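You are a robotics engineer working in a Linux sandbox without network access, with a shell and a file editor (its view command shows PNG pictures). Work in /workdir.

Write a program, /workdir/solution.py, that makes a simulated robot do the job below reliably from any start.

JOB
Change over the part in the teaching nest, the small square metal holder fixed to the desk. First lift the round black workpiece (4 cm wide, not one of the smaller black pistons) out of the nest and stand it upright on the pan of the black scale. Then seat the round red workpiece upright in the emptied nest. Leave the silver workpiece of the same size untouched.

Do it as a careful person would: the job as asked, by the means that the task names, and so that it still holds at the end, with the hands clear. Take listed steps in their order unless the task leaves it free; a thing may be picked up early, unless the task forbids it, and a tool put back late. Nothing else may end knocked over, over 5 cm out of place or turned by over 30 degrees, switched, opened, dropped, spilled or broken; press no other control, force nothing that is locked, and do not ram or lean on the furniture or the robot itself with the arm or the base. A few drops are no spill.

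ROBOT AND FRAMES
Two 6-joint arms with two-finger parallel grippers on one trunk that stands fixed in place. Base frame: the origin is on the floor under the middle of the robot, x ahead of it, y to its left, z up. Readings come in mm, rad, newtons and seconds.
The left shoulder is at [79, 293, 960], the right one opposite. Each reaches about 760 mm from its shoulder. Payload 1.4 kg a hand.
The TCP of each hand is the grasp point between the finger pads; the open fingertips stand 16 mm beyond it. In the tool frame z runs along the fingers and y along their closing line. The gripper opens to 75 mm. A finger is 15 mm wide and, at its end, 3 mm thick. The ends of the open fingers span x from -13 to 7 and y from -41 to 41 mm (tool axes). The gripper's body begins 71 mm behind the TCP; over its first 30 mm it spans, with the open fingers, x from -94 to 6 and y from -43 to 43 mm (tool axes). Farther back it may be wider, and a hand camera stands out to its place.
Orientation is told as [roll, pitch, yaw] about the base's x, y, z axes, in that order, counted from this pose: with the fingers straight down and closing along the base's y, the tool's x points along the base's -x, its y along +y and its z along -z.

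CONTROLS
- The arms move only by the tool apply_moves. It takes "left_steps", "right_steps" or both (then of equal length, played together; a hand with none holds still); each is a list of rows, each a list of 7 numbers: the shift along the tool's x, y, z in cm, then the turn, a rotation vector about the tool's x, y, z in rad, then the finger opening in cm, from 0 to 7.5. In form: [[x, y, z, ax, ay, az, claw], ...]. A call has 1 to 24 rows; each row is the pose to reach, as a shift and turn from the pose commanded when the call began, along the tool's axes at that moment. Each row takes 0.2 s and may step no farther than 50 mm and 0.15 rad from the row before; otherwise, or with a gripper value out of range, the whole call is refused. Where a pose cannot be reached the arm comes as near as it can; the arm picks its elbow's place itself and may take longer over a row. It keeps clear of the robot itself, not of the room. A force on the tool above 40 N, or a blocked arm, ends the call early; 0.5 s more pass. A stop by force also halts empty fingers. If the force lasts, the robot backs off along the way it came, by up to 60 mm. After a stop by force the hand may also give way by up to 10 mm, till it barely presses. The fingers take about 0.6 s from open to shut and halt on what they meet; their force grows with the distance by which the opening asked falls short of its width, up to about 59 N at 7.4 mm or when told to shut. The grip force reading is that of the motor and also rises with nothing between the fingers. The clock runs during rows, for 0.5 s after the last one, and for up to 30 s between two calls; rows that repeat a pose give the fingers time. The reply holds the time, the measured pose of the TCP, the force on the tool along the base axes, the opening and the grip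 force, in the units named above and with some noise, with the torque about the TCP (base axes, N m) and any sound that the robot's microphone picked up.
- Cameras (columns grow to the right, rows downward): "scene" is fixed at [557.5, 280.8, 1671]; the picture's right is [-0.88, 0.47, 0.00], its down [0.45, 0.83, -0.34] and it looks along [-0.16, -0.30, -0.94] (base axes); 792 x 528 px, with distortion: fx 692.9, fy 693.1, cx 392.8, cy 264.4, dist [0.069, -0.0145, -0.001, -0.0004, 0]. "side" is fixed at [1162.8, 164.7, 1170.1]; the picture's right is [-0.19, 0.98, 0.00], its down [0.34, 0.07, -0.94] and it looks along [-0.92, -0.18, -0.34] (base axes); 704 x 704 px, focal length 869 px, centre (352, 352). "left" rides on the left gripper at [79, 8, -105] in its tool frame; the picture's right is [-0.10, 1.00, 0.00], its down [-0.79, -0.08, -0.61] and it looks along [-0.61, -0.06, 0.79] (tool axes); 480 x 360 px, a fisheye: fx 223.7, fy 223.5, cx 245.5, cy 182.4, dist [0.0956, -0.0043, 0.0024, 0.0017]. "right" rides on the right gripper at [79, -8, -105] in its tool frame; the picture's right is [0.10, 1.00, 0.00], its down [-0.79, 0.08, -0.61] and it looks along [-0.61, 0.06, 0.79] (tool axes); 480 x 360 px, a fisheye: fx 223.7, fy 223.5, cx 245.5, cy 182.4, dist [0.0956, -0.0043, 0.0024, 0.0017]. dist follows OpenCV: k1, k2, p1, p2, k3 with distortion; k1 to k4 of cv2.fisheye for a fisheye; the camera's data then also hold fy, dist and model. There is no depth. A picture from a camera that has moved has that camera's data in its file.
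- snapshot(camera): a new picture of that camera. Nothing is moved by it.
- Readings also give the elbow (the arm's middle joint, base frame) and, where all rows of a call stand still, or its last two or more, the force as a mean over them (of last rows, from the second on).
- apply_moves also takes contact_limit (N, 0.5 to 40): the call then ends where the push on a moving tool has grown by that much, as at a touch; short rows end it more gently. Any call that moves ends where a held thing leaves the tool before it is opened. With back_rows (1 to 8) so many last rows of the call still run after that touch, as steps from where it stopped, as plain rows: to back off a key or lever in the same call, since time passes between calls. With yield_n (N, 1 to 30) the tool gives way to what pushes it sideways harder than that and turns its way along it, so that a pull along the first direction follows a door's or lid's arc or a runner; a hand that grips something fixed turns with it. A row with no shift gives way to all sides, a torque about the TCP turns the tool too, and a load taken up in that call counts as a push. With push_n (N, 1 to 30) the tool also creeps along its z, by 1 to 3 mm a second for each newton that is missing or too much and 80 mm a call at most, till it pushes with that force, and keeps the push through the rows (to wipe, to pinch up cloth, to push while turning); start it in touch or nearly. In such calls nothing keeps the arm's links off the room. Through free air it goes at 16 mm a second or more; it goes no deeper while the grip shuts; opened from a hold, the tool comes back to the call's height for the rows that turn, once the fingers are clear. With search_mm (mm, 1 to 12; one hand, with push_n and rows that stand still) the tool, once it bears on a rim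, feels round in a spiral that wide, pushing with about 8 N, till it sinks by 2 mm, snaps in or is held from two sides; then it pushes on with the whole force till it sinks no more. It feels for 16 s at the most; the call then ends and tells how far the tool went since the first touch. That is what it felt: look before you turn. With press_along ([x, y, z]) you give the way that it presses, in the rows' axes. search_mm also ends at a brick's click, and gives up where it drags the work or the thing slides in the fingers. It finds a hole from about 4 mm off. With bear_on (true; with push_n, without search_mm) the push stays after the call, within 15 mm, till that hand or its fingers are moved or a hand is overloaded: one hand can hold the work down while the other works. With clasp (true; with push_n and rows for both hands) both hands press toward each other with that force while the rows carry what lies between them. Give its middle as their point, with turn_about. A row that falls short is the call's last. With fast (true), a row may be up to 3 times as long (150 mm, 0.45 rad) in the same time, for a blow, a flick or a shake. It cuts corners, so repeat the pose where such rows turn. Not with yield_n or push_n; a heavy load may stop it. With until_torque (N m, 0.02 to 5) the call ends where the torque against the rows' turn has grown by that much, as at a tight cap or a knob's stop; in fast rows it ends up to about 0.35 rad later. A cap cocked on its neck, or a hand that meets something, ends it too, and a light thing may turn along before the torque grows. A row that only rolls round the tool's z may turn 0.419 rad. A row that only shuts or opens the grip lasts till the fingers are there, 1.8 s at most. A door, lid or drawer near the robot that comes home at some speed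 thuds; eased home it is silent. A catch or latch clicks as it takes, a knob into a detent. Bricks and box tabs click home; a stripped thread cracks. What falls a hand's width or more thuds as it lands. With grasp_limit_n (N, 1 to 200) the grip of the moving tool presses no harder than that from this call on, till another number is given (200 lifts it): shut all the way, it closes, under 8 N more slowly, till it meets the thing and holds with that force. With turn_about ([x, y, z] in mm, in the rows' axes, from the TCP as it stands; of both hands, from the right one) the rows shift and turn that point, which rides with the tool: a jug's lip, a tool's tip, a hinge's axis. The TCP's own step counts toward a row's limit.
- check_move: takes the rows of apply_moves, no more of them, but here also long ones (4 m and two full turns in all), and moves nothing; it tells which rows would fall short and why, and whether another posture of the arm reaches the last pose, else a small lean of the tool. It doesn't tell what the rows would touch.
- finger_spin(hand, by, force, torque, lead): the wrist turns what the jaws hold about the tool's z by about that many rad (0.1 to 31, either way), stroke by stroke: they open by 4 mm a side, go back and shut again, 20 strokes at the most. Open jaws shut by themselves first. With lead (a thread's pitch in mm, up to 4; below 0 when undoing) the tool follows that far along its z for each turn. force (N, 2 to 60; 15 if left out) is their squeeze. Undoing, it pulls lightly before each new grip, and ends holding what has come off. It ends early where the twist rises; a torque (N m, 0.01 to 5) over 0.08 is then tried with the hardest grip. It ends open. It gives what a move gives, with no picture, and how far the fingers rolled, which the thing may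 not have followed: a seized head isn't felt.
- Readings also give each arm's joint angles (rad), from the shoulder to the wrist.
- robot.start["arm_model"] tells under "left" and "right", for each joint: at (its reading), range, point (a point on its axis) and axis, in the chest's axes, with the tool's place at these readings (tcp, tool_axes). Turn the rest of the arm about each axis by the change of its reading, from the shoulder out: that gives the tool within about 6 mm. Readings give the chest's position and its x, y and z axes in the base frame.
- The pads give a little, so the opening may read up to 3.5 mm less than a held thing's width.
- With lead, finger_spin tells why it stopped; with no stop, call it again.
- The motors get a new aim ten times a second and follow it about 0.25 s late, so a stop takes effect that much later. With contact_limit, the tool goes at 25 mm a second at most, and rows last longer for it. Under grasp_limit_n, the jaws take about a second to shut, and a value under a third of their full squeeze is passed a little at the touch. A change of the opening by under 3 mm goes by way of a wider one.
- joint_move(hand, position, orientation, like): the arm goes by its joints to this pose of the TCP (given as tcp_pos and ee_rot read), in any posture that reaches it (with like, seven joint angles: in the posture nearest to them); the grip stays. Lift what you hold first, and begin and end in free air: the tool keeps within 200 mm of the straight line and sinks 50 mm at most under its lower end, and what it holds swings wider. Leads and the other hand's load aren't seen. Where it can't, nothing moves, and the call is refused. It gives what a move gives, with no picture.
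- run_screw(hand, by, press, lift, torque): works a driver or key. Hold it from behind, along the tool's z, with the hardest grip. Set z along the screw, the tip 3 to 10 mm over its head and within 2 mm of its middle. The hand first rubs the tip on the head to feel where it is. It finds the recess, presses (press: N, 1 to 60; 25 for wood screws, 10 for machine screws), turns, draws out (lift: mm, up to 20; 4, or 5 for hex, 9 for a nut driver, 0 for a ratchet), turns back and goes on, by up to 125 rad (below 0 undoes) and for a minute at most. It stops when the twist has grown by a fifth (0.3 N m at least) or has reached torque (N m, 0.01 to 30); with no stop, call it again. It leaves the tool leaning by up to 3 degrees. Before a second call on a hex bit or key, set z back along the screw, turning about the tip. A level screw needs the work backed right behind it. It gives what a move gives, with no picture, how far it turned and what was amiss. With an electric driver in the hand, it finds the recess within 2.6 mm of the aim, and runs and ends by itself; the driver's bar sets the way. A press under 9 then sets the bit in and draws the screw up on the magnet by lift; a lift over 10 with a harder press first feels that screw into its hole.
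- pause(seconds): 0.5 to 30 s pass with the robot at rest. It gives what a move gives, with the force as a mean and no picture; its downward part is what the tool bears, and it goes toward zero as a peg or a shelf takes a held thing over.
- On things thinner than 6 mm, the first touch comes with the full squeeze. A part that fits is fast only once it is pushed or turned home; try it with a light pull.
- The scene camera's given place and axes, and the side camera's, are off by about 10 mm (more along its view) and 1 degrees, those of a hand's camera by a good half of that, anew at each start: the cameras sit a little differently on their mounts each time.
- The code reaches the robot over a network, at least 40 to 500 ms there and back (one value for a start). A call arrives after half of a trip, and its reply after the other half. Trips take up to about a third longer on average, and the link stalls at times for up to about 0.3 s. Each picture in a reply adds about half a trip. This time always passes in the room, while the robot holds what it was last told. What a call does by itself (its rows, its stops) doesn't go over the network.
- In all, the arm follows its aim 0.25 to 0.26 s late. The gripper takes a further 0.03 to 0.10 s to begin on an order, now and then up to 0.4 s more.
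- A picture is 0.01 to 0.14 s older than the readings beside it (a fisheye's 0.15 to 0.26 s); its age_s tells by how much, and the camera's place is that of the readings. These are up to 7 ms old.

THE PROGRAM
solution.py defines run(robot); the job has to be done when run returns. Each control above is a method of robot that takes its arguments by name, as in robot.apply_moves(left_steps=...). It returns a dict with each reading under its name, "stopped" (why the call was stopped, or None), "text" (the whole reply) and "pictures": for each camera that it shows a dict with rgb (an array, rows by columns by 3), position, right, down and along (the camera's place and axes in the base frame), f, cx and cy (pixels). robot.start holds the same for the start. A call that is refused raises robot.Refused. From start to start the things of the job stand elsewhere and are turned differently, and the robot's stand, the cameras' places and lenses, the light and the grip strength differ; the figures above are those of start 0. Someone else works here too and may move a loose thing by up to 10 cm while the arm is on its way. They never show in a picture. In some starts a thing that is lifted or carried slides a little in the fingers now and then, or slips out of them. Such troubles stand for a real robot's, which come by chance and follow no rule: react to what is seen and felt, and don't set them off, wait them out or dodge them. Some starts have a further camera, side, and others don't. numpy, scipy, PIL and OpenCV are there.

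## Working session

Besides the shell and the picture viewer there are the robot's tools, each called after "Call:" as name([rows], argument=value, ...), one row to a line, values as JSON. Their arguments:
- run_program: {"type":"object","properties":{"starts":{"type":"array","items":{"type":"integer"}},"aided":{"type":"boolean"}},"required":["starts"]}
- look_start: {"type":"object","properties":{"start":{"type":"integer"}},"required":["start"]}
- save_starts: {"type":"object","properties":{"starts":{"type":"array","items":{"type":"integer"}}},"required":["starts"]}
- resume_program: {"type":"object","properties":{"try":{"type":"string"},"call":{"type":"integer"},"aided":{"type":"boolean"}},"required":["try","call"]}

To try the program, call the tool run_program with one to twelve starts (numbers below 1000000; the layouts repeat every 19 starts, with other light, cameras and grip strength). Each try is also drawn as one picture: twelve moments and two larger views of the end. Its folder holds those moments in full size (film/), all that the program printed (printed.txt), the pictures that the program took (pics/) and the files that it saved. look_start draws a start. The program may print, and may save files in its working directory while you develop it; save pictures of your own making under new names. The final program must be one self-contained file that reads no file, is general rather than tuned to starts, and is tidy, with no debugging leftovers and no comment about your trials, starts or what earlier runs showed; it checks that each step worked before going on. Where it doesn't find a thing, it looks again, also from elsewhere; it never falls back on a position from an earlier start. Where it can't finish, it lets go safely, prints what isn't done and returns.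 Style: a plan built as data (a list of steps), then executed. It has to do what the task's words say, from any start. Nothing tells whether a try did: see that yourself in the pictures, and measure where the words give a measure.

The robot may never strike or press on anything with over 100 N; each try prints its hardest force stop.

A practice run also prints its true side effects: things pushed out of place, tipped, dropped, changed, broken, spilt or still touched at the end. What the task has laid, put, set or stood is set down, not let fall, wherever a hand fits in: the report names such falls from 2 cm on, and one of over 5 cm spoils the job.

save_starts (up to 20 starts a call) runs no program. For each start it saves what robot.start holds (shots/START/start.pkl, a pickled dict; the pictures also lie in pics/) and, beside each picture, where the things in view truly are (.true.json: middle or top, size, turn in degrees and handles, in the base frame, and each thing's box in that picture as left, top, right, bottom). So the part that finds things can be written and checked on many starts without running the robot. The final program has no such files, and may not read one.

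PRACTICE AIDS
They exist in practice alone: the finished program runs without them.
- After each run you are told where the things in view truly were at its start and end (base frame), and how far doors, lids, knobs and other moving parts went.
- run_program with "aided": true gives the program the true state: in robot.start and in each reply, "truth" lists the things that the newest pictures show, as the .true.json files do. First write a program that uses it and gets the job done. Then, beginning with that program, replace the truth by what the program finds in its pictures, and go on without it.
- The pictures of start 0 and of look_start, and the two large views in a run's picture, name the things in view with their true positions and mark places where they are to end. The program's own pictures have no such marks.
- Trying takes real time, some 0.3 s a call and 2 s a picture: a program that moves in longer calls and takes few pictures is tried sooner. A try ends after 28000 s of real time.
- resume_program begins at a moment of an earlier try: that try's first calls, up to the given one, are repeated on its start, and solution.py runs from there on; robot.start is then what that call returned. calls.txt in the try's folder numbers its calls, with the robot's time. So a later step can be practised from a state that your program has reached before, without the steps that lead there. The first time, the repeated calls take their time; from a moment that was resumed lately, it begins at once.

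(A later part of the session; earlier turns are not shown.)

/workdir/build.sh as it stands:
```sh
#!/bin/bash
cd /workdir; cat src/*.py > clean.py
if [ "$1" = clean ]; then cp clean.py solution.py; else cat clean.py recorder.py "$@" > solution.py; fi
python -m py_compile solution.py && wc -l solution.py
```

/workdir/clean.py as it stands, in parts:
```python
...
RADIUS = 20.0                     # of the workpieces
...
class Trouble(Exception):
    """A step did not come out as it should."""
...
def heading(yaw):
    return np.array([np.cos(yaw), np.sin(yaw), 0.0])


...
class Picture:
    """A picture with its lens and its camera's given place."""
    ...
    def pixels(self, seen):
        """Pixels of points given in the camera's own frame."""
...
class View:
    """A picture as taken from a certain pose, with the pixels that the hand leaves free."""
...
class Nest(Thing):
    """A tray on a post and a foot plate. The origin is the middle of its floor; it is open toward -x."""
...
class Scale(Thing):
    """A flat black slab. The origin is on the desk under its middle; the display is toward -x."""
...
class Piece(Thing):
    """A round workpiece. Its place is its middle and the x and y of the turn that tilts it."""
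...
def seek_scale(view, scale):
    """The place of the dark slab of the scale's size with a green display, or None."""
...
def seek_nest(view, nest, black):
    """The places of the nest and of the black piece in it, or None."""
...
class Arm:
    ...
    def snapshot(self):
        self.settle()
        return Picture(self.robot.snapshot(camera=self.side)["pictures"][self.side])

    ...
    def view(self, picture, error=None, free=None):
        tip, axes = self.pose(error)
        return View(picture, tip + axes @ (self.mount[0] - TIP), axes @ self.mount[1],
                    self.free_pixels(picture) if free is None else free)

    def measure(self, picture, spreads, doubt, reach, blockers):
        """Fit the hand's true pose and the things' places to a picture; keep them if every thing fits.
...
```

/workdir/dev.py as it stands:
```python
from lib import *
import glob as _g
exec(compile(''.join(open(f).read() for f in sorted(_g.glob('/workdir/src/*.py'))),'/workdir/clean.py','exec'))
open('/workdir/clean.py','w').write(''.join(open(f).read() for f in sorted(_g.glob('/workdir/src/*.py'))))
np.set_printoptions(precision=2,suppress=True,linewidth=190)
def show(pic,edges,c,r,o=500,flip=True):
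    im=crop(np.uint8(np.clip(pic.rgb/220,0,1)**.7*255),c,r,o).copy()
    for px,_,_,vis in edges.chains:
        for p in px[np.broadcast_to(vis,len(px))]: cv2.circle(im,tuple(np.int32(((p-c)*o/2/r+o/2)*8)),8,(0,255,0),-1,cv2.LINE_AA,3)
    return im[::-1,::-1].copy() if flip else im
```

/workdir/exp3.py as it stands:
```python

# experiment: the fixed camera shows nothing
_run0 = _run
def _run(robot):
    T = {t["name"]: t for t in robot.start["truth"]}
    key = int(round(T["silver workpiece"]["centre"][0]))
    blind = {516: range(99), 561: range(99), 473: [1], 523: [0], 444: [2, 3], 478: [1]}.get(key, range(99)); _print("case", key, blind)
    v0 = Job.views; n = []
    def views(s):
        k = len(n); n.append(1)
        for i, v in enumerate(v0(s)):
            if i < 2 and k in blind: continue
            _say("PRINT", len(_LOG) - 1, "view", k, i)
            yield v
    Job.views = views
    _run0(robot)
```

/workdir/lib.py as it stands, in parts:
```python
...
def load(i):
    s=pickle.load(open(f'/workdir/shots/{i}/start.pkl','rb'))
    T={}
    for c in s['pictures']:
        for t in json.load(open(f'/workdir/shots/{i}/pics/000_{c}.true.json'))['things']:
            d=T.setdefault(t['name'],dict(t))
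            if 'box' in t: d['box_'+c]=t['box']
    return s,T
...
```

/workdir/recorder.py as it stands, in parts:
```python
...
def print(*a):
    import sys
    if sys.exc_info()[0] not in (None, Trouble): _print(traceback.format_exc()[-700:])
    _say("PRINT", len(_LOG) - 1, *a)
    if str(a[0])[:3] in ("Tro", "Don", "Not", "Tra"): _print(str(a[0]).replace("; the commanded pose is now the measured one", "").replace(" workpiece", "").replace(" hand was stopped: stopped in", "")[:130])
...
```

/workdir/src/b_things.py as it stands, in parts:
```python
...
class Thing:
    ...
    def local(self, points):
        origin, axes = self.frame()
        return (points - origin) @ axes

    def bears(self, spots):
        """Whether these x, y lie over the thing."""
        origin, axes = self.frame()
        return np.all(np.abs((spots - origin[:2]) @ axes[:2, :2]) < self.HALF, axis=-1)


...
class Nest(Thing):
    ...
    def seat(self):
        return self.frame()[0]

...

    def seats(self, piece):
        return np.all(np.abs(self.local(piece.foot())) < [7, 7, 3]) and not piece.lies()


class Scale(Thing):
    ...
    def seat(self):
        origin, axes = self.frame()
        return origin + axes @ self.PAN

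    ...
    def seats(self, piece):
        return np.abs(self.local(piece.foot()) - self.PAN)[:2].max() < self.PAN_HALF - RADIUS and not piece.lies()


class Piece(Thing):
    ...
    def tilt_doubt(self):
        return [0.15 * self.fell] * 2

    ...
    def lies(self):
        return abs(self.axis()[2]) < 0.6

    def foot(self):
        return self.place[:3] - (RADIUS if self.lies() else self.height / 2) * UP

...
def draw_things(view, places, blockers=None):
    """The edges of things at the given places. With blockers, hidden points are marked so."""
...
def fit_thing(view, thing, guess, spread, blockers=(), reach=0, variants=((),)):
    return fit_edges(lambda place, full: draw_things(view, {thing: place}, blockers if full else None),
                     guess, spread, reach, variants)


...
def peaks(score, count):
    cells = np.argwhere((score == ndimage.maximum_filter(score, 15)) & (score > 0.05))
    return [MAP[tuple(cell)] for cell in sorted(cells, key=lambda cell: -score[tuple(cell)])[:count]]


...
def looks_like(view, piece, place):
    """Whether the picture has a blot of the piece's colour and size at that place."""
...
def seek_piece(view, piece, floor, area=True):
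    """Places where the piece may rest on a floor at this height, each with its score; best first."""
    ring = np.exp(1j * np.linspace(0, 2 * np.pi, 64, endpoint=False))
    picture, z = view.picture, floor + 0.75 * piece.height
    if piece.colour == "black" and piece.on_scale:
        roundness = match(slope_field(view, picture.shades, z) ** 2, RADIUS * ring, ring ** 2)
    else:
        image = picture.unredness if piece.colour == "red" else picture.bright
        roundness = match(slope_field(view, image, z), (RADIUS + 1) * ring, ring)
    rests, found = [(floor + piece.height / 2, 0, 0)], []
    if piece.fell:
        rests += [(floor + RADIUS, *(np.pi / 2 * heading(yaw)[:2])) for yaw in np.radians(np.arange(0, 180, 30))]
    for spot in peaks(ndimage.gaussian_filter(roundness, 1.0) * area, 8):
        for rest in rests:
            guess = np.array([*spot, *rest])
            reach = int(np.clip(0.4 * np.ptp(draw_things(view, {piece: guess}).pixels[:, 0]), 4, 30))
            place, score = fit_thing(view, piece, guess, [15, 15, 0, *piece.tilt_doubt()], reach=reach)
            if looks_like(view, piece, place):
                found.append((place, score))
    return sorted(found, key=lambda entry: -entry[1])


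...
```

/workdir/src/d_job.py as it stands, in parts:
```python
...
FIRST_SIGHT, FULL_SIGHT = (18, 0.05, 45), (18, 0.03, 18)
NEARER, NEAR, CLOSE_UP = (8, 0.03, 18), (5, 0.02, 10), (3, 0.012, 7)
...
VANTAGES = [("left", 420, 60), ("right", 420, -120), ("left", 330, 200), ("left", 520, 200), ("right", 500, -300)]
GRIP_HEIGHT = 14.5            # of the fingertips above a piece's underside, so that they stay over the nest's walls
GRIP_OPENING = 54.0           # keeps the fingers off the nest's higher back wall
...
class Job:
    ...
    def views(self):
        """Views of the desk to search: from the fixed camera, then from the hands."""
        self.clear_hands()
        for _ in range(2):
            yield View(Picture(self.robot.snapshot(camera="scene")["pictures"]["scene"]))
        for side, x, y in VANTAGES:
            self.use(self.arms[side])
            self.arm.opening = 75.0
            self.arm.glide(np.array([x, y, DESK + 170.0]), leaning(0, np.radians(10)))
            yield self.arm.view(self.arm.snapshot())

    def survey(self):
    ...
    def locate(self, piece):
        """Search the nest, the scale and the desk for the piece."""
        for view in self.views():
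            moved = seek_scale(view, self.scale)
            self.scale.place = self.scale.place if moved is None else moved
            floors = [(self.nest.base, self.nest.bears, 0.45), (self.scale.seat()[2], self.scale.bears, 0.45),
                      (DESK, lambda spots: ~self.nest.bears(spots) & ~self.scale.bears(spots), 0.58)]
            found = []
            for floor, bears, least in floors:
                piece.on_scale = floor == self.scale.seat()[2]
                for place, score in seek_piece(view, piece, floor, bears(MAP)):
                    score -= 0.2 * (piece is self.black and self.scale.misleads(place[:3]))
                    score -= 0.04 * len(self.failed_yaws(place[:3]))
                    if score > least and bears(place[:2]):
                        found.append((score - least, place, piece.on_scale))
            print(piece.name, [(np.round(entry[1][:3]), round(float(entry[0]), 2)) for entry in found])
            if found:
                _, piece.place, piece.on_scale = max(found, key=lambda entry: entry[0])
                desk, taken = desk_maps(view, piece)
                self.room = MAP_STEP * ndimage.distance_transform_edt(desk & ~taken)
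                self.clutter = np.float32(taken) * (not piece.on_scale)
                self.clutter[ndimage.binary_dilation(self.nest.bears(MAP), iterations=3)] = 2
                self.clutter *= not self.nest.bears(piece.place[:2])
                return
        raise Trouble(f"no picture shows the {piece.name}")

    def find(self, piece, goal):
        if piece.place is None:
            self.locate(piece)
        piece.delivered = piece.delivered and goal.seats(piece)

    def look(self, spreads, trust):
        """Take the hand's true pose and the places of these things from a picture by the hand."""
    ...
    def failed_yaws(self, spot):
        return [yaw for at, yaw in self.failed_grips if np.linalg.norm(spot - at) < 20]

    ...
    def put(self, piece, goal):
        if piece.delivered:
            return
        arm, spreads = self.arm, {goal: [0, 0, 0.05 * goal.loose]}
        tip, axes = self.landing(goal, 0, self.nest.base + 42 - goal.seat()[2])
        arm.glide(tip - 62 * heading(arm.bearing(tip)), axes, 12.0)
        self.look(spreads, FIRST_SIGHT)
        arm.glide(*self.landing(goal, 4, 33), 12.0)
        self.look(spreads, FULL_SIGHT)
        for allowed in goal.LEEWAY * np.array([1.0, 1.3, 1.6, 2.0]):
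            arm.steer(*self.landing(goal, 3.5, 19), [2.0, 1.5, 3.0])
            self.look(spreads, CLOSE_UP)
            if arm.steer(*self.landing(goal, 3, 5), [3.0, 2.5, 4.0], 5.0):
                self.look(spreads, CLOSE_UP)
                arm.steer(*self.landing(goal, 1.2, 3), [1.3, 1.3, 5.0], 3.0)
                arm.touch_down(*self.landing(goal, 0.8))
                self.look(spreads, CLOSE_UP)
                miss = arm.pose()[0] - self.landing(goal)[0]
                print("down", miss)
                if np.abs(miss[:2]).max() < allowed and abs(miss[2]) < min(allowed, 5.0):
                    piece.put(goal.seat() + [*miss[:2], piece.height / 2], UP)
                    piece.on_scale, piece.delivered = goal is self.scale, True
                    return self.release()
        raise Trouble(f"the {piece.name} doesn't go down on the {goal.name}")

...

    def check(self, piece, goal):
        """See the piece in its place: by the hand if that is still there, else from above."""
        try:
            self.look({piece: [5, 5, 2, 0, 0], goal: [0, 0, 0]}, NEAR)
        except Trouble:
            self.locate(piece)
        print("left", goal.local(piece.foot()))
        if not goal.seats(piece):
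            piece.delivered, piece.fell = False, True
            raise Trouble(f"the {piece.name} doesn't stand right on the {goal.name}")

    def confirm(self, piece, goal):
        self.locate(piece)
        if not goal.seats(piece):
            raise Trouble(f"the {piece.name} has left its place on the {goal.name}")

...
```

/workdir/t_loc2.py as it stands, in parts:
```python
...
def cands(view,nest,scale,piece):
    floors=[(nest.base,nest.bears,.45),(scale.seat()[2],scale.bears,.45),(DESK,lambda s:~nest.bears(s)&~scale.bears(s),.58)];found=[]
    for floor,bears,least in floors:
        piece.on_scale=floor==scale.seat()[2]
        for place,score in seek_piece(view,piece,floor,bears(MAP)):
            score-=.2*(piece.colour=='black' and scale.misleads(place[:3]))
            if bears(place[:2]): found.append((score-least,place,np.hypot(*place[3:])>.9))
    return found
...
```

```bash
cd /workdir && python - <<'E'
p='/workdir/src/b_things.py';s=open(p).read()
a=s.index('    rests, found = [(floor');b=s.index('    return sorted(found',a)
s=s[:a]+'''    upright, found = (floor + piece.height / 2, 0, 0), []
    lying = [(floor + RADIUS, *(np.pi / 2 * heading(yaw)[:2])) for yaw in np.radians(np.arange(0, 180, 30))]
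    rests = [(upright, [0, 0])] + [(rest, piece.tilt_doubt()) for rest in (upright, *lying) if piece.fell]
    for spot in peaks(ndimage.gaussian_filter(roundness, 1.0) * area, 8):
        for rest, doubt in rests:
            guess = np.array([*spot, *rest])
            reach = int(np.clip(0.4 * np.ptp(draw_things(view, {piece: guess}).pixels[:, 0]), 4, 30))
            place, score = fit_thing(view, piece, guess, [15, 15, 0, *doubt], reach=reach)
            if looks_like(view, piece, place):
                found.append((place, score - 0.06 * np.hypot(*place[3:])))  # upright is the likeliest
'''+s[b:]
s=s.replace('''    def seats(self, piece):
        return np.all(np.abs(self.local(piece.foot())) < [7, 7, 3]) and not piece.lies()''','''    def seats(self, piece, doubt=0.0):
        return np.all(np.abs(self.local(piece.foot())) < [7 + doubt, 7 + doubt, 3]) and not piece.lies()''')
s=s.replace('''    def seats(self, piece):
        return np.abs(self.local(piece.foot()) - self.PAN)[:2].max() < self.PAN_HALF - RADIUS and not piece.lies()''','''    def seats(self, piece, doubt=0.0):
        off = np.abs(self.local(piece.foot()) - self.PAN)[:2].max()
        return off < self.PAN_HALF - RADIUS + doubt and not piece.lies()''')
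open(p,'w').write(s)
p='/workdir/src/d_job.py';s=open(p).read()
s=s.replace('''            yield self.arm.view(self.arm.snapshot())
''','''            picture = self.arm.snapshot()
            if self.nest.place is not None:  # the fixed nest ties this view to the earlier ones
                self.arm.measure(picture, {self.nest: [0, 0, 0]}, FIRST_SIGHT[:2], FIRST_SIGHT[2], [])
            yield self.arm.view(picture)
''')
s=s.replace("self.nest.bears, 0.45), (self.scale.seat()[2], self.scale.bears, 0.45)","self.nest.bears, 0.49), (self.scale.seat()[2], self.scale.bears, 0.49)").replace("~self.scale.bears(spots), 0.58)","~self.scale.bears(spots), 0.62)")
s=s.replace("piece.delivered = piece.delivered and goal.seats(piece)","piece.delivered = piece.delivered and goal.seats(piece, FROM_AFAR)")
s=s.replace('''        self.locate(piece)
        if not goal.seats(piece):
            raise Trouble(f"the {piece.name} has left''','''        self.locate(piece)
        if not goal.seats(piece, FROM_AFAR):
            raise Trouble(f"the {piece.name} has left''')
s=s.replace("if np.linalg.norm(spot - at) < 20]","if np.all(np.abs(spot - at) < [20, 20, 3])]")
a=s.index('    def check(self');b=s.index('    def confirm',a)
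s=s[:a]+'''    def check(self, piece, goal):
        """See that the piece just set down stands in its place: by the hand, or else from above."""
        if piece.delivered:
            return
        try:
            self.look({piece: [5, 5, 2, 0, 0], goal: [0, 0, 0]}, NEAR)
        except Trouble:
            self.locate(piece)
        print("left", goal.local(piece.foot()))
        piece.delivered = goal.seats(piece)
        piece.fell = not piece.delivered
        if not piece.delivered:
            raise Trouble(f"the {piece.name} doesn't stand right on the {goal.name}")

'''+s[b:]
s=s.replace("piece.on_scale, piece.delivered = goal is self.scale, True","piece.on_scale = goal is self.scale")
s=s.replace("GRIP_HEIGHT = 14.5 ","FROM_AFAR = 7.0               # doubt of a place found in a picture of the whole desk\nGRIP_HEIGHT = 14.5 ")
open(p,'w').write(s)
E
sed -i 's/,\.45),(scale.seat()\[2\],scale.bears,\.45)/,.49),(scale.seat()[2],scale.bears,.49)/; s/,\.58)\]/,.62)]/' t_loc2.py; time python t_loc2.py; ./build.sh exp3.py
```

```text
black nest plain [0.18 0.21 0.24] upright [0.21 0.25 0.26] margin lying [0.16 0.18 0.2  0.2 ] ghost [-0.    0.01  0.03]
black scale plain [0.15 0.17 0.19] upright [0.19 0.2  0.2 ] margin lying [0.16 0.17 0.17 0.18] ghost [-0.01 -0.    0.03]
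red desk plain [0.14 0.18 0.2 ] upright [0.26 0.26 0.27] margin lying [0.19 0.25 0.25 0.27] ghost [-0.13 -0.13 -0.06]
red nest plain [0.25 0.27 0.3 ] upright [0.32 0.34 0.35] margin lying [0.17 0.19 0.22 0.22] ghost [-0.16 -0.13 -0.07]
[5.08 6.35]
1261 solution.py
real	2m35.224s
user	4m52.422s
sys	0m5.127s
```

```bash
cd /workdir && cat > t_loc3.py <<'E'
from t_loc2 import *
for d in sorted(glob.glob('runs/01[789]_*')):
    L=pickle.load(open(d+'/log.pkl','rb'));S=[e for e in L if e['kind']=='snapshot' and 'scene' in e['pictures']]
    v0=View(Picture(S[0]['pictures']['scene']))
    n,sc,b,r=Nest(),Scale(),Piece('black',22.5),Piece('red',25.)
    c=seek_nest(v0,n,b);n.place=np.r_[c[1][:2],c[0][2]];sc.place=seek_scale(v0,sc);seen=set()
    off=c[1][:2]-[t for t in S[0]['truth'] if t['name']=='black workpiece'][0]['centre'][:2]
    for e in S:
        for p in(b,r):
            t=[t for t in e['truth'] if t['name']==p.name]
            if not t: continue
            t=t[0]['centre']
            if t[2] in(799,779,762,800,761,780) or tuple(t) in seen: continue
            seen.add(tuple(t));p.fell=True
            f=sorted(cands(View(Picture(e['pictures']['scene'])),n,sc,p),key=lambda e:-e[0])
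            print(d[5:],p.colour,t,[(round(float(s),2),(q[:3]-[*off,0]).round(),bool(l)) for s,q,l in f[:1]],'other',max([round(float(s),2) for s,q,l in f if l!=f[0][2]],default=None))
E
python t_loc3.py
```

```text
017_start1 red [529.0, 61.0, 770.0] [(0.16, array([529.,  62., 770.]), True)] other -0.02
017_start11 black [627.0, 95.0, 808.0] [(0.25, array([627.,  95., 799.]), False)] other 0.23
017_start4 black [628.0, -29.0, 788.0] [(0.07, array([628., -28., 788.]), True)] other -0.09
018_start2 red [452.0, 158.0, 770.0] [(0.26, array([451., 161., 770.]), True)] other -0.16
019_start2 red [450.0, 144.0, 770.0] [(0.25, array([448., 147., 770.]), True)] other -0.17
019_start2 red [476.0, 306.0, 770.0] [(0.23, array([476., 311., 770.]), True)] other -0.11
019_start4 black [627.0, -11.0, 786.0] [(-0.05, array([673., -98., 788.]), True)] other -0.25
019_start8 black [412.0, -351.0, 770.0] [(0.18, array([ 414., -350.,  770.]), True)] other 0.09
019_start8 black [391.0, -358.0, 770.0] [(0.17, array([ 393., -356.,  770.]), True)] other -0.12
019_start8 red [573.0, -22.0, 806.0] [(0.41, array([574., -23., 800.]), False)] other -0.0
```

```bash
cd /workdir && sed -i 's/score - 0.06 \* np.hypot/score - 0.04 * np.hypot/' src/b_things.py && ./build.sh exp3.py && cp -r src src_v20
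```

```text
1261 solution.py
```

Call:
run_program(starts=[1,3,6], aided=true)

```text
start 1: the program ran to its end; ended at 312 s after 214 calls; force stops 0; side effects: none; picture: runs/021_start1/film.png
truly, at the start (base frame, mm): black workpiece middle [635.0, 85.0, 799.0], turned -90.0 degrees; parts scale pan top [598.0, -55.0, 768.0], turned -90.0 degrees; red workpiece middle [474.0, 132.0, 762.0], turned 170.0 degrees; teaching nest on the desk top [635.0, 85.0, 788.0], turned -90.0 degrees; silver workpiece middle [516.0, 253.0, 762.0], turned 173.0 degrees; parts scale tare button middle [494.0, -110.0, 769.0], slid to -0.0 (shut 0.0, open 2.0); parts scale middle [580.0, -55.0, 759.0], turned -90.0 degrees
truly, at the end (base frame, mm): black workpiece middle [589.0, -56.0, 779.0], turned -101.0 degrees; parts scale pan top [598.0, -55.0, 768.0], turned -90.0 degrees; red workpiece middle [635.0, 85.0, 800.0], turned 114.0 degrees; teaching nest on the desk top [635.0, 85.0, 788.0], turned -90.0 degrees; silver workpiece middle [516.0, 253.0, 762.0], turned 173.0 degrees; parts scale tare button middle [494.0, -110.0, 769.0], slid to -0.0 (shut 0.0, open 2.0)
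truly, parts that move: parts scale tare button slides from 0 (shut) to 2 (open) mm: -0 at the start, -0 to -0 on the way, -0 at the end; feed key slides from 0 (shut) to 2 (open) mm: -0 at the start, -0 to -0 on the way, -0 at the end; test key slides from 0 (shut) to 2 (open) mm: -0 at the start, -0 to -0 on the way, -0 at the end; swing key slides from 0 (shut) to 2 (open) mm: -0 at the start, -0 to -0 on the way, -0 at the end
case 516 range(0, 99)
Trouble in 'pick up the red': the left row 10 (left hand): the held thing left the tool
Done.

start 3: the program ran to its end; ended at 338 s after 185 calls; force stops 0; side effects: none; picture: runs/021_start3/film.png
truly, at the start (base frame, mm): black workpiece middle [635.0, 85.0, 799.0], turned -90.0 degrees; parts scale pan top [598.0, -55.0, 768.0], turned -90.0 degrees; red workpiece middle [502.0, 269.0, 762.0], turned 36.0 degrees; teaching nest on the desk top [635.0, 85.0, 788.0], turned -90.0 degrees; silver workpiece middle [561.0, 162.0, 762.0], turned -53.0 degrees; parts scale tare button middle [494.0, -110.0, 769.0], slid to -0.0 (shut 0.0, open 2.0); parts scale middle [580.0, -55.0, 759.0], turned -90.0 degrees; marker pen middle [690.0, 150.0, 759.0], turned -2.0 degrees
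truly, at the end (base frame, mm): black workpiece middle [597.0, -57.0, 779.0], turned -105.0 degrees; parts scale pan top [598.0, -55.0, 768.0], turned -90.0 degrees; red workpiece middle [636.0, 84.0, 800.0], turned 19.0 degrees; teaching nest on the desk top [635.0, 85.0, 788.0], turned -90.0 degrees; silver workpiece middle [561.0, 162.0, 762.0], turned -53.0 degrees; parts scale tare button middle [494.0, -110.0, 769.0], slid to -0.0 (shut 0.0, open 2.0)
truly, parts that move: parts scale tare button slides from 0 (shut) to 2 (open) mm: -0 at the start, -0 to -0 on the way, -0 at the end; feed key slides from 0 (shut) to 2 (open) mm: -0 at the start, -0 to -0 on the way, -0 at the end
case 561 range(0, 99)
Done.

start 6: the program ran to its end; ended at 304 s after 218 calls; force stops 0; side effects: none; picture: runs/021_start6/film.png
truly, at the start (base frame, mm): black workpiece middle [635.0, 85.0, 799.0], turned -90.0 degrees; parts scale pan top [598.0, -55.0, 768.0], turned -90.0 degrees; red workpiece middle [511.0, 272.0, 762.0], turned -35.0 degrees; teaching nest on the desk top [635.0, 85.0, 788.0], turned -90.0 degrees; silver workpiece middle [523.0, 178.0, 762.0], turned -179.0 degrees; parts scale tare button middle [494.0, -110.0, 769.0], slid to -0.0 (shut 0.0, open 2.0); parts scale middle [580.0, -55.0, 759.0], turned -90.0 degrees
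truly, at the end (base frame, mm): black workpiece middle [589.0, -57.0, 779.0], turned -102.0 degrees; parts scale pan top [598.0, -55.0, 768.0], turned -90.0 degrees; red workpiece middle [633.0, 83.0, 800.0], turned -51.0 degrees; teaching nest on the desk top [635.0, 85.0, 788.0], turned -90.0 degrees; silver workpiece middle [523.0, 178.0, 762.0], turned -179.0 degrees; parts scale tare button middle [494.0, -110.0, 769.0], slid to -0.0 (shut 0.0, open 2.0)
truly, parts that move: parts scale tare button slides from 0 (shut) to 2 (open) mm: -0 at the start, -0 to -0 on the way, -0 at the end; feed key slides from 0 (shut) to 2 (open) mm: -0 at the start, -0 to -0 on the way, -0 at the end
case 523 [0]
Trouble in 'see that the red is still in the nest': the red has left its place on the nest
Trouble in 'pick up the red': the red isn't where it was
Trouble in 'pick up the red': the red isn't where it was
Trouble in 'pick up the red': the red isn't where it was
Trouble in 'pick up the red': the red isn't where it was
Done.
```

```bash
cd /workdir && ./build.sh
```

```text
1245 solution.py
```

Call:
run_program(starts=[200,201,202,203,204,205,206,207,208,217,218,213])

```text
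start 200: the program ran to its end; ended at 213 s after 148 calls; force stops 0; side effects: none; picture: runs/022_start200/film.png
truly, at the start (base frame, mm): black workpiece middle [585.0, -15.0, 799.0], turned -90.0 degrees; parts scale pan top [548.0, -155.0, 768.0], turned -90.0 degrees; red workpiece middle [431.0, 33.0, 762.0], turned -165.0 degrees; teaching nest on the desk top [585.0, -15.0, 788.0], turned -90.0 degrees; silver workpiece middle [337.0, 140.0, 762.0], turned -89.0 degrees; parts scale tare button middle [444.0, -210.0, 769.0], slid to -0.0 (shut 0.0, open 2.0); parts scale middle [530.0, -155.0, 759.0], turned -90.0 degrees; marker pen middle [640.0, 50.0, 759.0], turned -2.0 degrees
truly, at the end (base frame, mm): black workpiece middle [552.0, -154.0, 779.0], turned -102.0 degrees; parts scale pan top [548.0, -155.0, 768.0], turned -90.0 degrees; red workpiece middle [587.0, -15.0, 800.0], turned 171.0 degrees; teaching nest on the desk top [585.0, -15.0, 788.0], turned -90.0 degrees; silver workpiece middle [337.0, 140.0, 762.0], turned -89.0 degrees; parts scale tare button middle [444.0, -210.0, 769.0], slid to -0.0 (shut 0.0, open 2.0); parts scale middle [530.0, -155.0, 759.0], turned -90.0 degrees
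truly, parts that move: parts scale tare button slides from 0 (shut) to 2 (open) mm: -0 at the start, -0 to -0 on the way, -0 at the end; test key slides from 0 (shut) to 2 (open) mm: -0 at the start, -0 to -0 on the way, -0 at the end; laptop space key slides from 0 (shut) to 1 (open) mm: -0 at the start, -0 to -0 on the way, -0 at the end; swing key slides from 0 (shut) to 2 (open) mm: -0 at the start, -0 to -0 on the way, -0 at the end; feed key slides from 0 (shut) to 2 (open) mm: -0 at the start, -0 to -0 on the way, -0 at the end
Trouble in 'pick up the red': the red isn't where it was
Done.

start 201: the program ran to its end; ended at 181 s after 145 calls; force stops 0; side effects: none; picture: runs/022_start201/film.png
truly, at the start (base frame, mm): black workpiece middle [635.0, 85.0, 799.0], turned -90.0 degrees; parts scale pan top [598.0, -55.0, 768.0], turned -90.0 degrees; red workpiece middle [428.0, 258.0, 762.0], turned -147.0 degrees; teaching nest on the desk top [635.0, 85.0, 788.0], turned -90.0 degrees; silver workpiece middle [444.0, 365.0, 762.0], turned -161.0 degrees; parts scale tare button middle [494.0, -110.0, 769.0], slid to -0.0 (shut 0.0, open 2.0); parts scale middle [580.0, -55.0, 759.0], turned -90.0 degrees
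truly, at the end (base frame, mm): black workpiece middle [598.0, -58.0, 779.0], turned -103.0 degrees; parts scale pan top [598.0, -55.0, 768.0], turned -90.0 degrees; red workpiece middle [636.0, 83.0, 800.0], turned -152.0 degrees; teaching nest on the desk top [635.0, 85.0, 788.0], turned -90.0 degrees; silver workpiece middle [444.0, 365.0, 762.0], turned -161.0 degrees; parts scale tare button middle [494.0, -110.0, 769.0], slid to -0.0 (shut 0.0, open 2.0)
truly, parts that move: parts scale tare button slides from 0 (shut) to 2 (open) mm: -0 at the start, -0 to -0 on the way, -0 at the end; feed key slides from 0 (shut) to 2 (open) mm: -0 at the start, -0 to -0 on the way, -0 at the end
Trouble in 'pick up the red': the fingers don't hold the red
Done.

start 202: the program ran to its end; ended at 160 s after 127 calls; force stops 0; side effects: none; picture: runs/022_start202/film.png
truly, at the start (base frame, mm): black workpiece middle [635.0, 35.0, 799.0], turned -90.0 degrees; parts scale pan top [598.0, -105.0, 768.0], turned -90.0 degrees; red workpiece middle [372.0, 107.0, 762.0], turned 133.0 degrees; teaching nest on the desk top [635.0, 35.0, 788.0], turned -90.0 degrees; silver workpiece middle [544.0, 201.0, 762.0], turned -132.0 degrees; parts scale tare button middle [494.0, -160.0, 769.0], slid to -0.0 (shut 0.0, open 2.0); parts scale middle [580.0, -105.0, 759.0], turned -90.0 degrees; marker pen middle [690.0, 100.0, 759.0], turned -2.0 degrees
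truly, at the end (base frame, mm): black workpiece middle [595.0, -107.0, 779.0], turned -102.0 degrees; parts scale pan top [598.0, -105.0, 768.0], turned -90.0 degrees; red workpiece middle [637.0, 35.0, 800.0], turned 130.0 degrees; teaching nest on the desk top [635.0, 35.0, 788.0], turned -90.0 degrees; silver workpiece middle [544.0, 201.0, 762.0], turned -132.0 degrees; parts scale tare button middle [494.0, -160.0, 769.0], slid to -0.0 (shut 0.0, open 2.0)
truly, parts that move: parts scale tare button slides from 0 (shut) to 2 (open) mm: -0 at the start, -0 to -0 on the way, -0 at the end; feed key slides from 0 (shut) to 2 (open) mm: -0 at the start, -0 to -0 on the way, -0 at the end
Trouble in 'pick up the red': the red isn't where it was
Done.

start 203: the program ran to its end; ended at 218 s after 173 calls; force stops 0; side effects: none; picture: runs/022_start203/film.png
truly, at the start (base frame, mm): black workpiece middle [685.0, -15.0, 799.0], turned -90.0 degrees; parts scale pan top [648.0, -155.0, 768.0], turned -90.0 degrees; red workpiece middle [539.0, 2.0, 762.0], turned 76.0 degrees; teaching nest on the desk top [685.0, -15.0, 788.0], turned -90.0 degrees; silver workpiece middle [515.0, 260.0, 762.0], turned 158.0 degrees; parts scale tare button middle [544.0, -210.0, 769.0], slid to -0.0 (shut 0.0, open 2.0); parts scale middle [630.0, -155.0, 759.0], turned -90.0 degrees
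truly, at the end (base frame, mm): black workpiece middle [651.0, -153.0, 779.0], turned -100.0 degrees; parts scale pan top [648.0, -155.0, 768.0], turned -90.0 degrees; red workpiece middle [683.0, -16.0, 800.0], turned 68.0 degrees; teaching nest on the desk top [685.0, -15.0, 788.0], turned -90.0 degrees; silver workpiece middle [515.0, 260.0, 762.0], turned 158.0 degrees; parts scale tare button middle [544.0, -210.0, 769.0], slid to -0.0 (shut 0.0, open 2.0)
truly, parts that move: parts scale tare button slides from 0 (shut) to 2 (open) mm: -0 at the start, -0 to -0 on the way, -0 at the end; feed key slides from 0 (shut) to 2 (open) mm: -0 at the start, -0 to -0 on the way, -0 at the end; swing key slides from 0 (shut) to 2 (open) mm: -0 at the start, -0 to -0 on the way, -0 at the end
Done.

start 204: the program ran to its end; ended at 173 s after 125 calls; force stops 0; side effects: none; picture: runs/022_start204/film.png
truly, at the start (base frame, mm): black workpiece middle [635.0, 35.0, 799.0], turned -90.0 degrees; parts scale pan top [598.0, -105.0, 768.0], turned -90.0 degrees; red workpiece middle [491.0, 51.0, 762.0], turned 137.0 degrees; teaching nest on the desk top [635.0, 35.0, 788.0], turned -90.0 degrees; silver workpiece middle [478.0, 163.0, 762.0], turned 107.0 degrees; parts scale tare button middle [494.0, -160.0, 769.0], slid to -0.0 (shut 0.0, open 2.0); parts scale middle [580.0, -105.0, 759.0], turned -90.0 degrees; marker pen middle [690.0, 100.0, 759.0], turned -2.0 degrees
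truly, at the end (base frame, mm): black workpiece middle [602.0, -104.0, 779.0], turned -99.0 degrees; parts scale pan top [598.0, -105.0, 768.0], turned -90.0 degrees; red workpiece middle [637.0, 34.0, 800.0], turned 161.0 degrees; teaching nest on the desk top [635.0, 35.0, 788.0], turned -90.0 degrees; silver workpiece middle [478.0, 163.0, 762.0], turned 107.0 degrees; parts scale tare button middle [494.0, -160.0, 769.0], slid to -0.0 (shut 0.0, open 2.0)
truly, parts that move: parts scale tare button slides from 0 (shut) to 2 (open) mm: -0 at the start, -0 to -0 on the way, -0 at the end; feed key slides from 0 (shut) to 2 (open) mm: -0 at the start, -0 to -0 on the way, -0 at the end; swing key slides from 0 (shut) to 2 (open) mm: -0 at the start, -0 to -0 on the way, -0 at the end
Done.

start 205: the program ran to its end; ended at 195 s after 127 calls; force stops 0; side effects: none; picture: runs/022_start205/film.png
truly, at the start (base frame, mm): black workpiece middle [679.0, 31.0, 799.0], turned 13.0 degrees; parts scale pan top [648.0, -105.0, 768.0], turned -90.0 degrees; red workpiece middle [420.0, 115.0, 762.0], turned -15.0 degrees; teaching nest on the desk top [685.0, 35.0, 788.0], turned -90.0 degrees; silver workpiece middle [540.0, 302.0, 762.0], turned 28.0 degrees; parts scale tare button middle [544.0, -160.0, 769.0], slid to -0.0 (shut 0.0, open 2.0); parts scale middle [630.0, -105.0, 759.0], turned -90.0 degrees
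truly, at the end (base frame, mm): black workpiece middle [652.0, -105.0, 779.0], turned 8.0 degrees; parts scale pan top [648.0, -105.0, 768.0], turned -90.0 degrees; red workpiece middle [685.0, 34.0, 800.0], turned -21.0 degrees; teaching nest on the desk top [685.0, 35.0, 788.0], turned -90.0 degrees; silver workpiece middle [540.0, 302.0, 762.0], turned 28.0 degrees; parts scale tare button middle [544.0, -160.0, 769.0], slid to -0.0 (shut 0.0, open 2.0)
truly, parts that move: parts scale tare button slides from 0 (shut) to 2 (open) mm: -0 at the start, -0 to -0 on the way, -0 at the end; feed key slides from 0 (shut) to 2 (open) mm: -0 at the start, -0 to -0 on the way, -0 at the end; swing key slides from 0 (shut) to 2 (open) mm: -0 at the start, -0 to -0 on the way, -0 at the end
Done.

start 206: the program ran to its end; ended at 168 s after 121 calls; force stops 0; side effects: none; picture: runs/022_start206/film.png
truly, at the start (base frame, mm): black workpiece middle [635.0, -15.0, 799.0], turned -90.0 degrees; parts scale pan top [598.0, -155.0, 768.0], turned -90.0 degrees; red workpiece middle [576.0, 102.0, 762.0], turned -118.0 degrees; teaching nest on the desk top [635.0, -15.0, 788.0], turned -90.0 degrees; silver workpiece middle [506.0, 218.0, 762.0], turned 33.0 degrees; parts scale tare button middle [494.0, -210.0, 769.0], slid to -0.0 (shut 0.0, open 2.0); parts scale middle [580.0, -155.0, 759.0], turned -90.0 degrees
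truly, at the end (base frame, mm): black workpiece middle [601.0, -154.0, 779.0], turned -100.0 degrees; parts scale pan top [598.0, -155.0, 768.0], turned -90.0 degrees; red workpiece middle [633.0, -15.0, 800.0], turned -122.0 degrees; teaching nest on the desk top [635.0, -15.0, 788.0], turned -90.0 degrees; silver workpiece middle [506.0, 218.0, 762.0], turned 33.0 degrees; parts scale tare button middle [494.0, -210.0, 769.0], slid to -0.0 (shut 0.0, open 2.0); parts scale middle [580.0, -155.0, 759.0], turned -90.0 degrees
truly, parts that move: parts scale tare button slides from 0 (shut) to 2 (open) mm: -0 at the start, -0 to -0 on the way, -0 at the end; feed key slides from 0 (shut) to 2 (open) mm: -0 at the start, -0 to -0 on the way, -0 at the end; swing key slides from 0 (shut) to 2 (open) mm: -0 at the start, -0 to -0 on the way, -0 at the end
Done.

start 207: the program ran to its end; ended at 153 s after 127 calls; force stops 0; side effects: none; picture: runs/022_start207/film.png
truly, at the start (base frame, mm): black workpiece middle [585.0, 35.0, 799.0], turned -90.0 degrees; parts scale pan top [548.0, -105.0, 768.0], turned -90.0 degrees; red workpiece middle [511.0, 137.0, 762.0], turned -80.0 degrees; teaching nest on the desk top [585.0, 35.0, 788.0], turned -90.0 degrees; silver workpiece middle [342.0, 140.0, 762.0], turned -23.0 degrees; parts scale tare button middle [444.0, -160.0, 769.0], slid to -0.0 (shut 0.0, open 2.0); parts scale middle [530.0, -105.0, 759.0], turned -90.0 degrees; marker pen middle [640.0, 100.0, 759.0], turned -2.0 degrees; grey workpiece pallet middle [645.0, -300.0, 756.0], turned -90.0 degrees
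truly, at the end (base frame, mm): black workpiece middle [551.0, -105.0, 779.0], turned -94.0 degrees; parts scale pan top [548.0, -105.0, 768.0], turned -90.0 degrees; red workpiece middle [587.0, 33.0, 800.0], turned -87.0 degrees; teaching nest on the desk top [585.0, 35.0, 788.0], turned -90.0 degrees; silver workpiece middle [342.0, 140.0, 762.0], turned -23.0 degrees; parts scale tare button middle [444.0, -160.0, 769.0], slid to -0.0 (shut 0.0, open 2.0); parts scale middle [530.0, -105.0, 759.0], turned -90.0 degrees; cross screwdriver middle [585.0, -540.0, 765.0], turned -87.0 degrees
truly, parts that move: parts scale tare button slides from 0 (shut) to 2 (open) mm: -0 at the start, -0 to -0 on the way, -0 at the end; feed key slides from 0 (shut) to 2 (open) mm: -0 at the start, -0 to -0 on the way, -0 at the end; swing key slides from 0 (shut) to 2 (open) mm: -0 at the start, -0 to -0 on the way, -0 at the end
Done.

start 208: the program ran to its end; ended at 179 s after 123 calls; force stops 0; side effects: none; picture: runs/022_start208/film.png
truly, at the start (base frame, mm): black workpiece middle [635.0, -15.0, 799.0], turned -90.0 degrees; parts scale pan top [598.0, -155.0, 768.0], turned -90.0 degrees; red workpiece middle [543.0, 101.0, 762.0], turned -135.0 degrees; teaching nest on the desk top [635.0, -15.0, 788.0], turned -90.0 degrees; silver workpiece middle [403.0, -15.0, 762.0], turned -82.0 degrees; parts scale tare button middle [494.0, -210.0, 769.0], slid to -0.0 (shut 0.0, open 2.0); parts scale middle [580.0, -155.0, 759.0], turned -90.0 degrees; marker pen middle [690.0, 50.0, 759.0], turned -2.0 degrees
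truly, at the end (base frame, mm): black workpiece middle [602.0, -155.0, 779.0], turned -100.0 degrees; parts scale pan top [598.0, -155.0, 768.0], turned -90.0 degrees; red workpiece middle [634.0, -15.0, 800.0], turned -136.0 degrees; teaching nest on the desk top [635.0, -15.0, 788.0], turned -90.0 degrees; silver workpiece middle [403.0, -15.0, 762.0], turned -82.0 degrees; parts scale tare button middle [494.0, -210.0, 769.0], slid to -0.0 (shut 0.0, open 2.0); parts scale middle [580.0, -155.0, 759.0], turned -90.0 degrees
truly, parts that move: parts scale tare button slides from 0 (shut) to 2 (open) mm: -0 at the start, -0 to -0 on the way, -0 at the end; feed key slides from 0 (shut) to 2 (open) mm: -0 at the start, -0 to -0 on the way, -0 at the end; swing key slides from 0 (shut) to 2 (open) mm: -0 at the start, -0 to -0 on the way, -0 at the end
Done.

start 217: the program ran to its end; ended at 148 s after 123 calls; force stops 0; side effects: none; picture: runs/022_start217/film.png
truly, at the start (base frame, mm): black workpiece middle [585.0, -15.0, 799.0], turned -90.0 degrees; parts scale pan top [548.0, -155.0, 768.0], turned -90.0 degrees; red workpiece middle [436.0, 129.0, 762.0], turned -91.0 degrees; teaching nest on the desk top [585.0, -15.0, 788.0], turned -90.0 degrees; silver workpiece middle [375.0, 244.0, 762.0], turned -135.0 degrees; parts scale tare button middle [444.0, -210.0, 769.0], slid to -0.0 (shut 0.0, open 2.0); parts scale middle [530.0, -155.0, 759.0], turned -90.0 degrees; marker pen middle [640.0, 50.0, 759.0], turned -2.0 degrees; silver piston middle [697.0, -85.0, 764.0], turned -90.0 degrees
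truly, at the end (base frame, mm): black workpiece middle [553.0, -155.0, 779.0], turned -100.0 degrees; parts scale pan top [548.0, -155.0, 768.0], turned -90.0 degrees; red workpiece middle [587.0, -14.0, 800.0], turned -112.0 degrees; teaching nest on the desk top [585.0, -15.0, 788.0], turned -90.0 degrees; silver workpiece middle [375.0, 244.0, 762.0], turned -135.0 degrees; parts scale tare button middle [444.0, -210.0, 769.0], slid to -0.0 (shut 0.0, open 2.0); parts scale middle [530.0, -155.0, 759.0], turned -90.0 degrees
truly, parts that move: parts scale tare button slides from 0 (shut) to 2 (open) mm: -0 at the start, -0 to -0 on the way, -0 at the end; feed key slides from 0 (shut) to 2 (open) mm: -0 at the start, -0 to -0 on the way, -0 at the end; swing key slides from 0 (shut) to 2 (open) mm: -0 at the start, -0 to -0 on the way, -0 at the end; test key slides from 0 (shut) to 2 (open) mm: -0 at the start, -0 to -0 on the way, -0 at the end; laptop space key slides from 0 (shut) to 1 (open) mm: -0 at the start, -0 to -0 on the way, -0 at the end
Done.

start 218: the program ran to its end; ended at 184 s after 122 calls; force stops 0; side effects: none; picture: runs/022_start218/film.png
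truly, at the start (base frame, mm): black workpiece middle [585.0, -15.0, 799.0], turned -90.0 degrees; parts scale pan top [548.0, -155.0, 768.0], turned -90.0 degrees; red workpiece middle [440.0, 59.0, 762.0], turned -83.0 degrees; teaching nest on the desk top [585.0, -15.0, 788.0], turned -90.0 degrees; silver workpiece middle [429.0, 198.0, 762.0], turned 28.0 degrees; parts scale tare button middle [444.0, -210.0, 769.0], slid to -0.0 (shut 0.0, open 2.0); parts scale middle [530.0, -155.0, 759.0], turned -90.0 degrees; marker pen middle [640.0, 50.0, 759.0], turned -2.0 degrees
truly, at the end (base frame, mm): black workpiece middle [551.0, -154.0, 779.0], turned -100.0 degrees; parts scale pan top [548.0, -155.0, 768.0], turned -90.0 degrees; red workpiece middle [586.0, -14.0, 800.0], turned -99.0 degrees; teaching nest on the desk top [585.0, -15.0, 788.0], turned -90.0 degrees; silver workpiece middle [429.0, 198.0, 762.0], turned 28.0 degrees; parts scale tare button middle [444.0, -210.0, 769.0], slid to -0.0 (shut 0.0, open 2.0); parts scale middle [530.0, -155.0, 759.0], turned -90.0 degrees
truly, parts that move: parts scale tare button slides from 0 (shut) to 2 (open) mm: -0 at the start, -0 to -0 on the way, -0 at the end; feed key slides from 0 (shut) to 2 (open) mm: -0 at the start, -0 to -0 on the way, -0 at the end; swing key slides from 0 (shut) to 2 (open) mm: -0 at the start, -0 to -0 on the way, -0 at the end; test key slides from 0 (shut) to 2 (open) mm: -0 at the start, -0 to -0 on the way, -0 at the end; laptop space key slides from 0 (shut) to 1 (open) mm: -0 at the start, -0 to -0 on the way, -0 at the end
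Done.

start 213: the program ran to its end; ended at 178 s after 135 calls; force stops 0; side effects: none; picture: runs/022_start213/film.png
truly, at the start (base frame, mm): black workpiece middle [635.0, 35.0, 799.0], turned -90.0 degrees; parts scale pan top [598.0, -105.0, 768.0], turned -90.0 degrees; red workpiece middle [400.0, 99.0, 762.0], turned 55.0 degrees; teaching nest on the desk top [635.0, 35.0, 788.0], turned -90.0 degrees; silver workpiece middle [473.0, 163.0, 762.0], turned -169.0 degrees; parts scale tare button middle [494.0, -160.0, 769.0], slid to -0.0 (shut 0.0, open 2.0); parts scale middle [580.0, -105.0, 759.0], turned -90.0 degrees; marker pen middle [690.0, 100.0, 759.0], turned -2.0 degrees
truly, at the end (base frame, mm): black workpiece middle [601.0, -104.0, 779.0], turned -97.0 degrees; parts scale pan top [598.0, -105.0, 768.0], turned -90.0 degrees; red workpiece middle [635.0, 35.0, 800.0], turned 57.0 degrees; teaching nest on the desk top [635.0, 35.0, 788.0], turned -90.0 degrees; silver workpiece middle [473.0, 163.0, 762.0], turned -169.0 degrees; parts scale tare button middle [494.0, -160.0, 769.0], slid to -0.0 (shut 0.0, open 2.0)
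truly, parts that move: parts scale tare button slides from 0 (shut) to 2 (open) mm: -0 at the start, -0 to -0 on the way, -0 at the end; swing key slides from 0 (shut) to 2 (open) mm: -0 at the start, -0 to -0 on the way, -0 at the end; feed key slides from 0 (shut) to 2 (open) mm: -0 at the start, -0 to -0 on the way, -0 at the end
Trouble in 'pick up the red': the red isn't where it was
Done.
```

```bash
cd /workdir && python brief2.py 022 | cut -c1-170; grep -B6 -A3 "don't hold" runs/022_start201/log.txt | cut -c1-170; grep -E "down|left \[" runs/022_start203/log.txt | grep PRINT
```

```text
200 m57 b65 n59 s86 r71 F 85 87 S | d r=0.35 87T:moved r=0.34 d b=0.49/0.02 r=0.38
201 m95 b69 n66 s86 r87 F S | d r=0.28 86T:slip r=0.3/0.29 d b=0.29 r=0.4
202 m89 b64 n68 s84 r90 F 68 70 S | d r=0.34 70T:moved r=0.33 d b=0.46 r=0.43
203 m94 b55 n55 s60 r88 F S | d d d r=0.33 d b=0.39 r=0.45
204 m88 b54 n56 s93 r83 F S | d r=0.32 yaw-20.0 d b=0.33 r=0.42
205 m89 b59 n50 s92 r82 F S | d r=0.35 yaw10.0 d b=0.29 r=0.47
206 m78 b65 n56 s80 r83 F S | d r=0.3 d b=0.34 r=0.43
207 m87 b58 n57 s84 r82 F S | d r=0.35 d b=0.42 r=0.45
208 m70 b64 n53 s88 r86 F S | d r=0.34 d b=0.31 r=0.41
213 m89 b50 n56 s90 r86 F 77 79 S | d r=0.32 yaw-20.0 79T:moved r=0.3 d b=0.32 r=0.4
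217 m66 b68 n60 s88 r72 F S | d r=0.36 d b=0.29 r=0.48
218 m66 b59 n57 s87 r73 F S | d r=0.34 d b=0.46 r=0.25
72 measure left ['red w'] True [98.] err [ 12.4 -10.7  11.6] [-2.8 -2.3 -1.5] tip [411.7 253.7 811. ] [-7.9 39.5] [array([446.2, 247.7])]
73 glide [442.3 248.3 786.5] miss [-4.2  0.6  0.9]
75 measure left ['red w'] True [97.] err [ 12.4 -10.7  11. ] [-2.9 -2.5 -1.4] tip [438.1 248.9 786.9] [-8.2 39.9] [array([445.8, 247.1])]
76 steer True 4 miss [ 0.2 -0.5 -0.9] lead [-0.   0.5 -2.2]
81 measure left ['red w'] True [97.] err [ 12.4 -10.7  10.7] [-2.5 -2.3 -1.6] tip [445.9 246.4 763.3] [-8.3 39. ] [array([445. , 246.7])]
84 glide [430.1 248.5 844.5] miss [-4.2  0.3 -6.3]
PRINT 86 Trouble in 'pick up the red workpiece': the fingers don't hold the red workpiece
   STOP 88 stopped in row 1 (left hand): the held thing left the tool; the commanded pose is now the measured one
88 glide [420.4 249.5 867. ] miss [-1.7  0.1 -6.3]
PRINT 92 red workpiece [(array([450., 215., 762.]), 0.3), (array([450., 215., 762.]), 0.29)]
PRINT 63 down [ 5.3  8.3 -5.7]
PRINT 87 down [ 7.4  8.4 -5.8]
PRINT 108 down [ 5.8  9.1 -4.8]
PRINT 114 left [28.6  8.4 14. ]
PRINT 163 down [ 0.3 -0.4 -0.5]
PRINT 168 left [-2.4 -1.2  0.6]
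```

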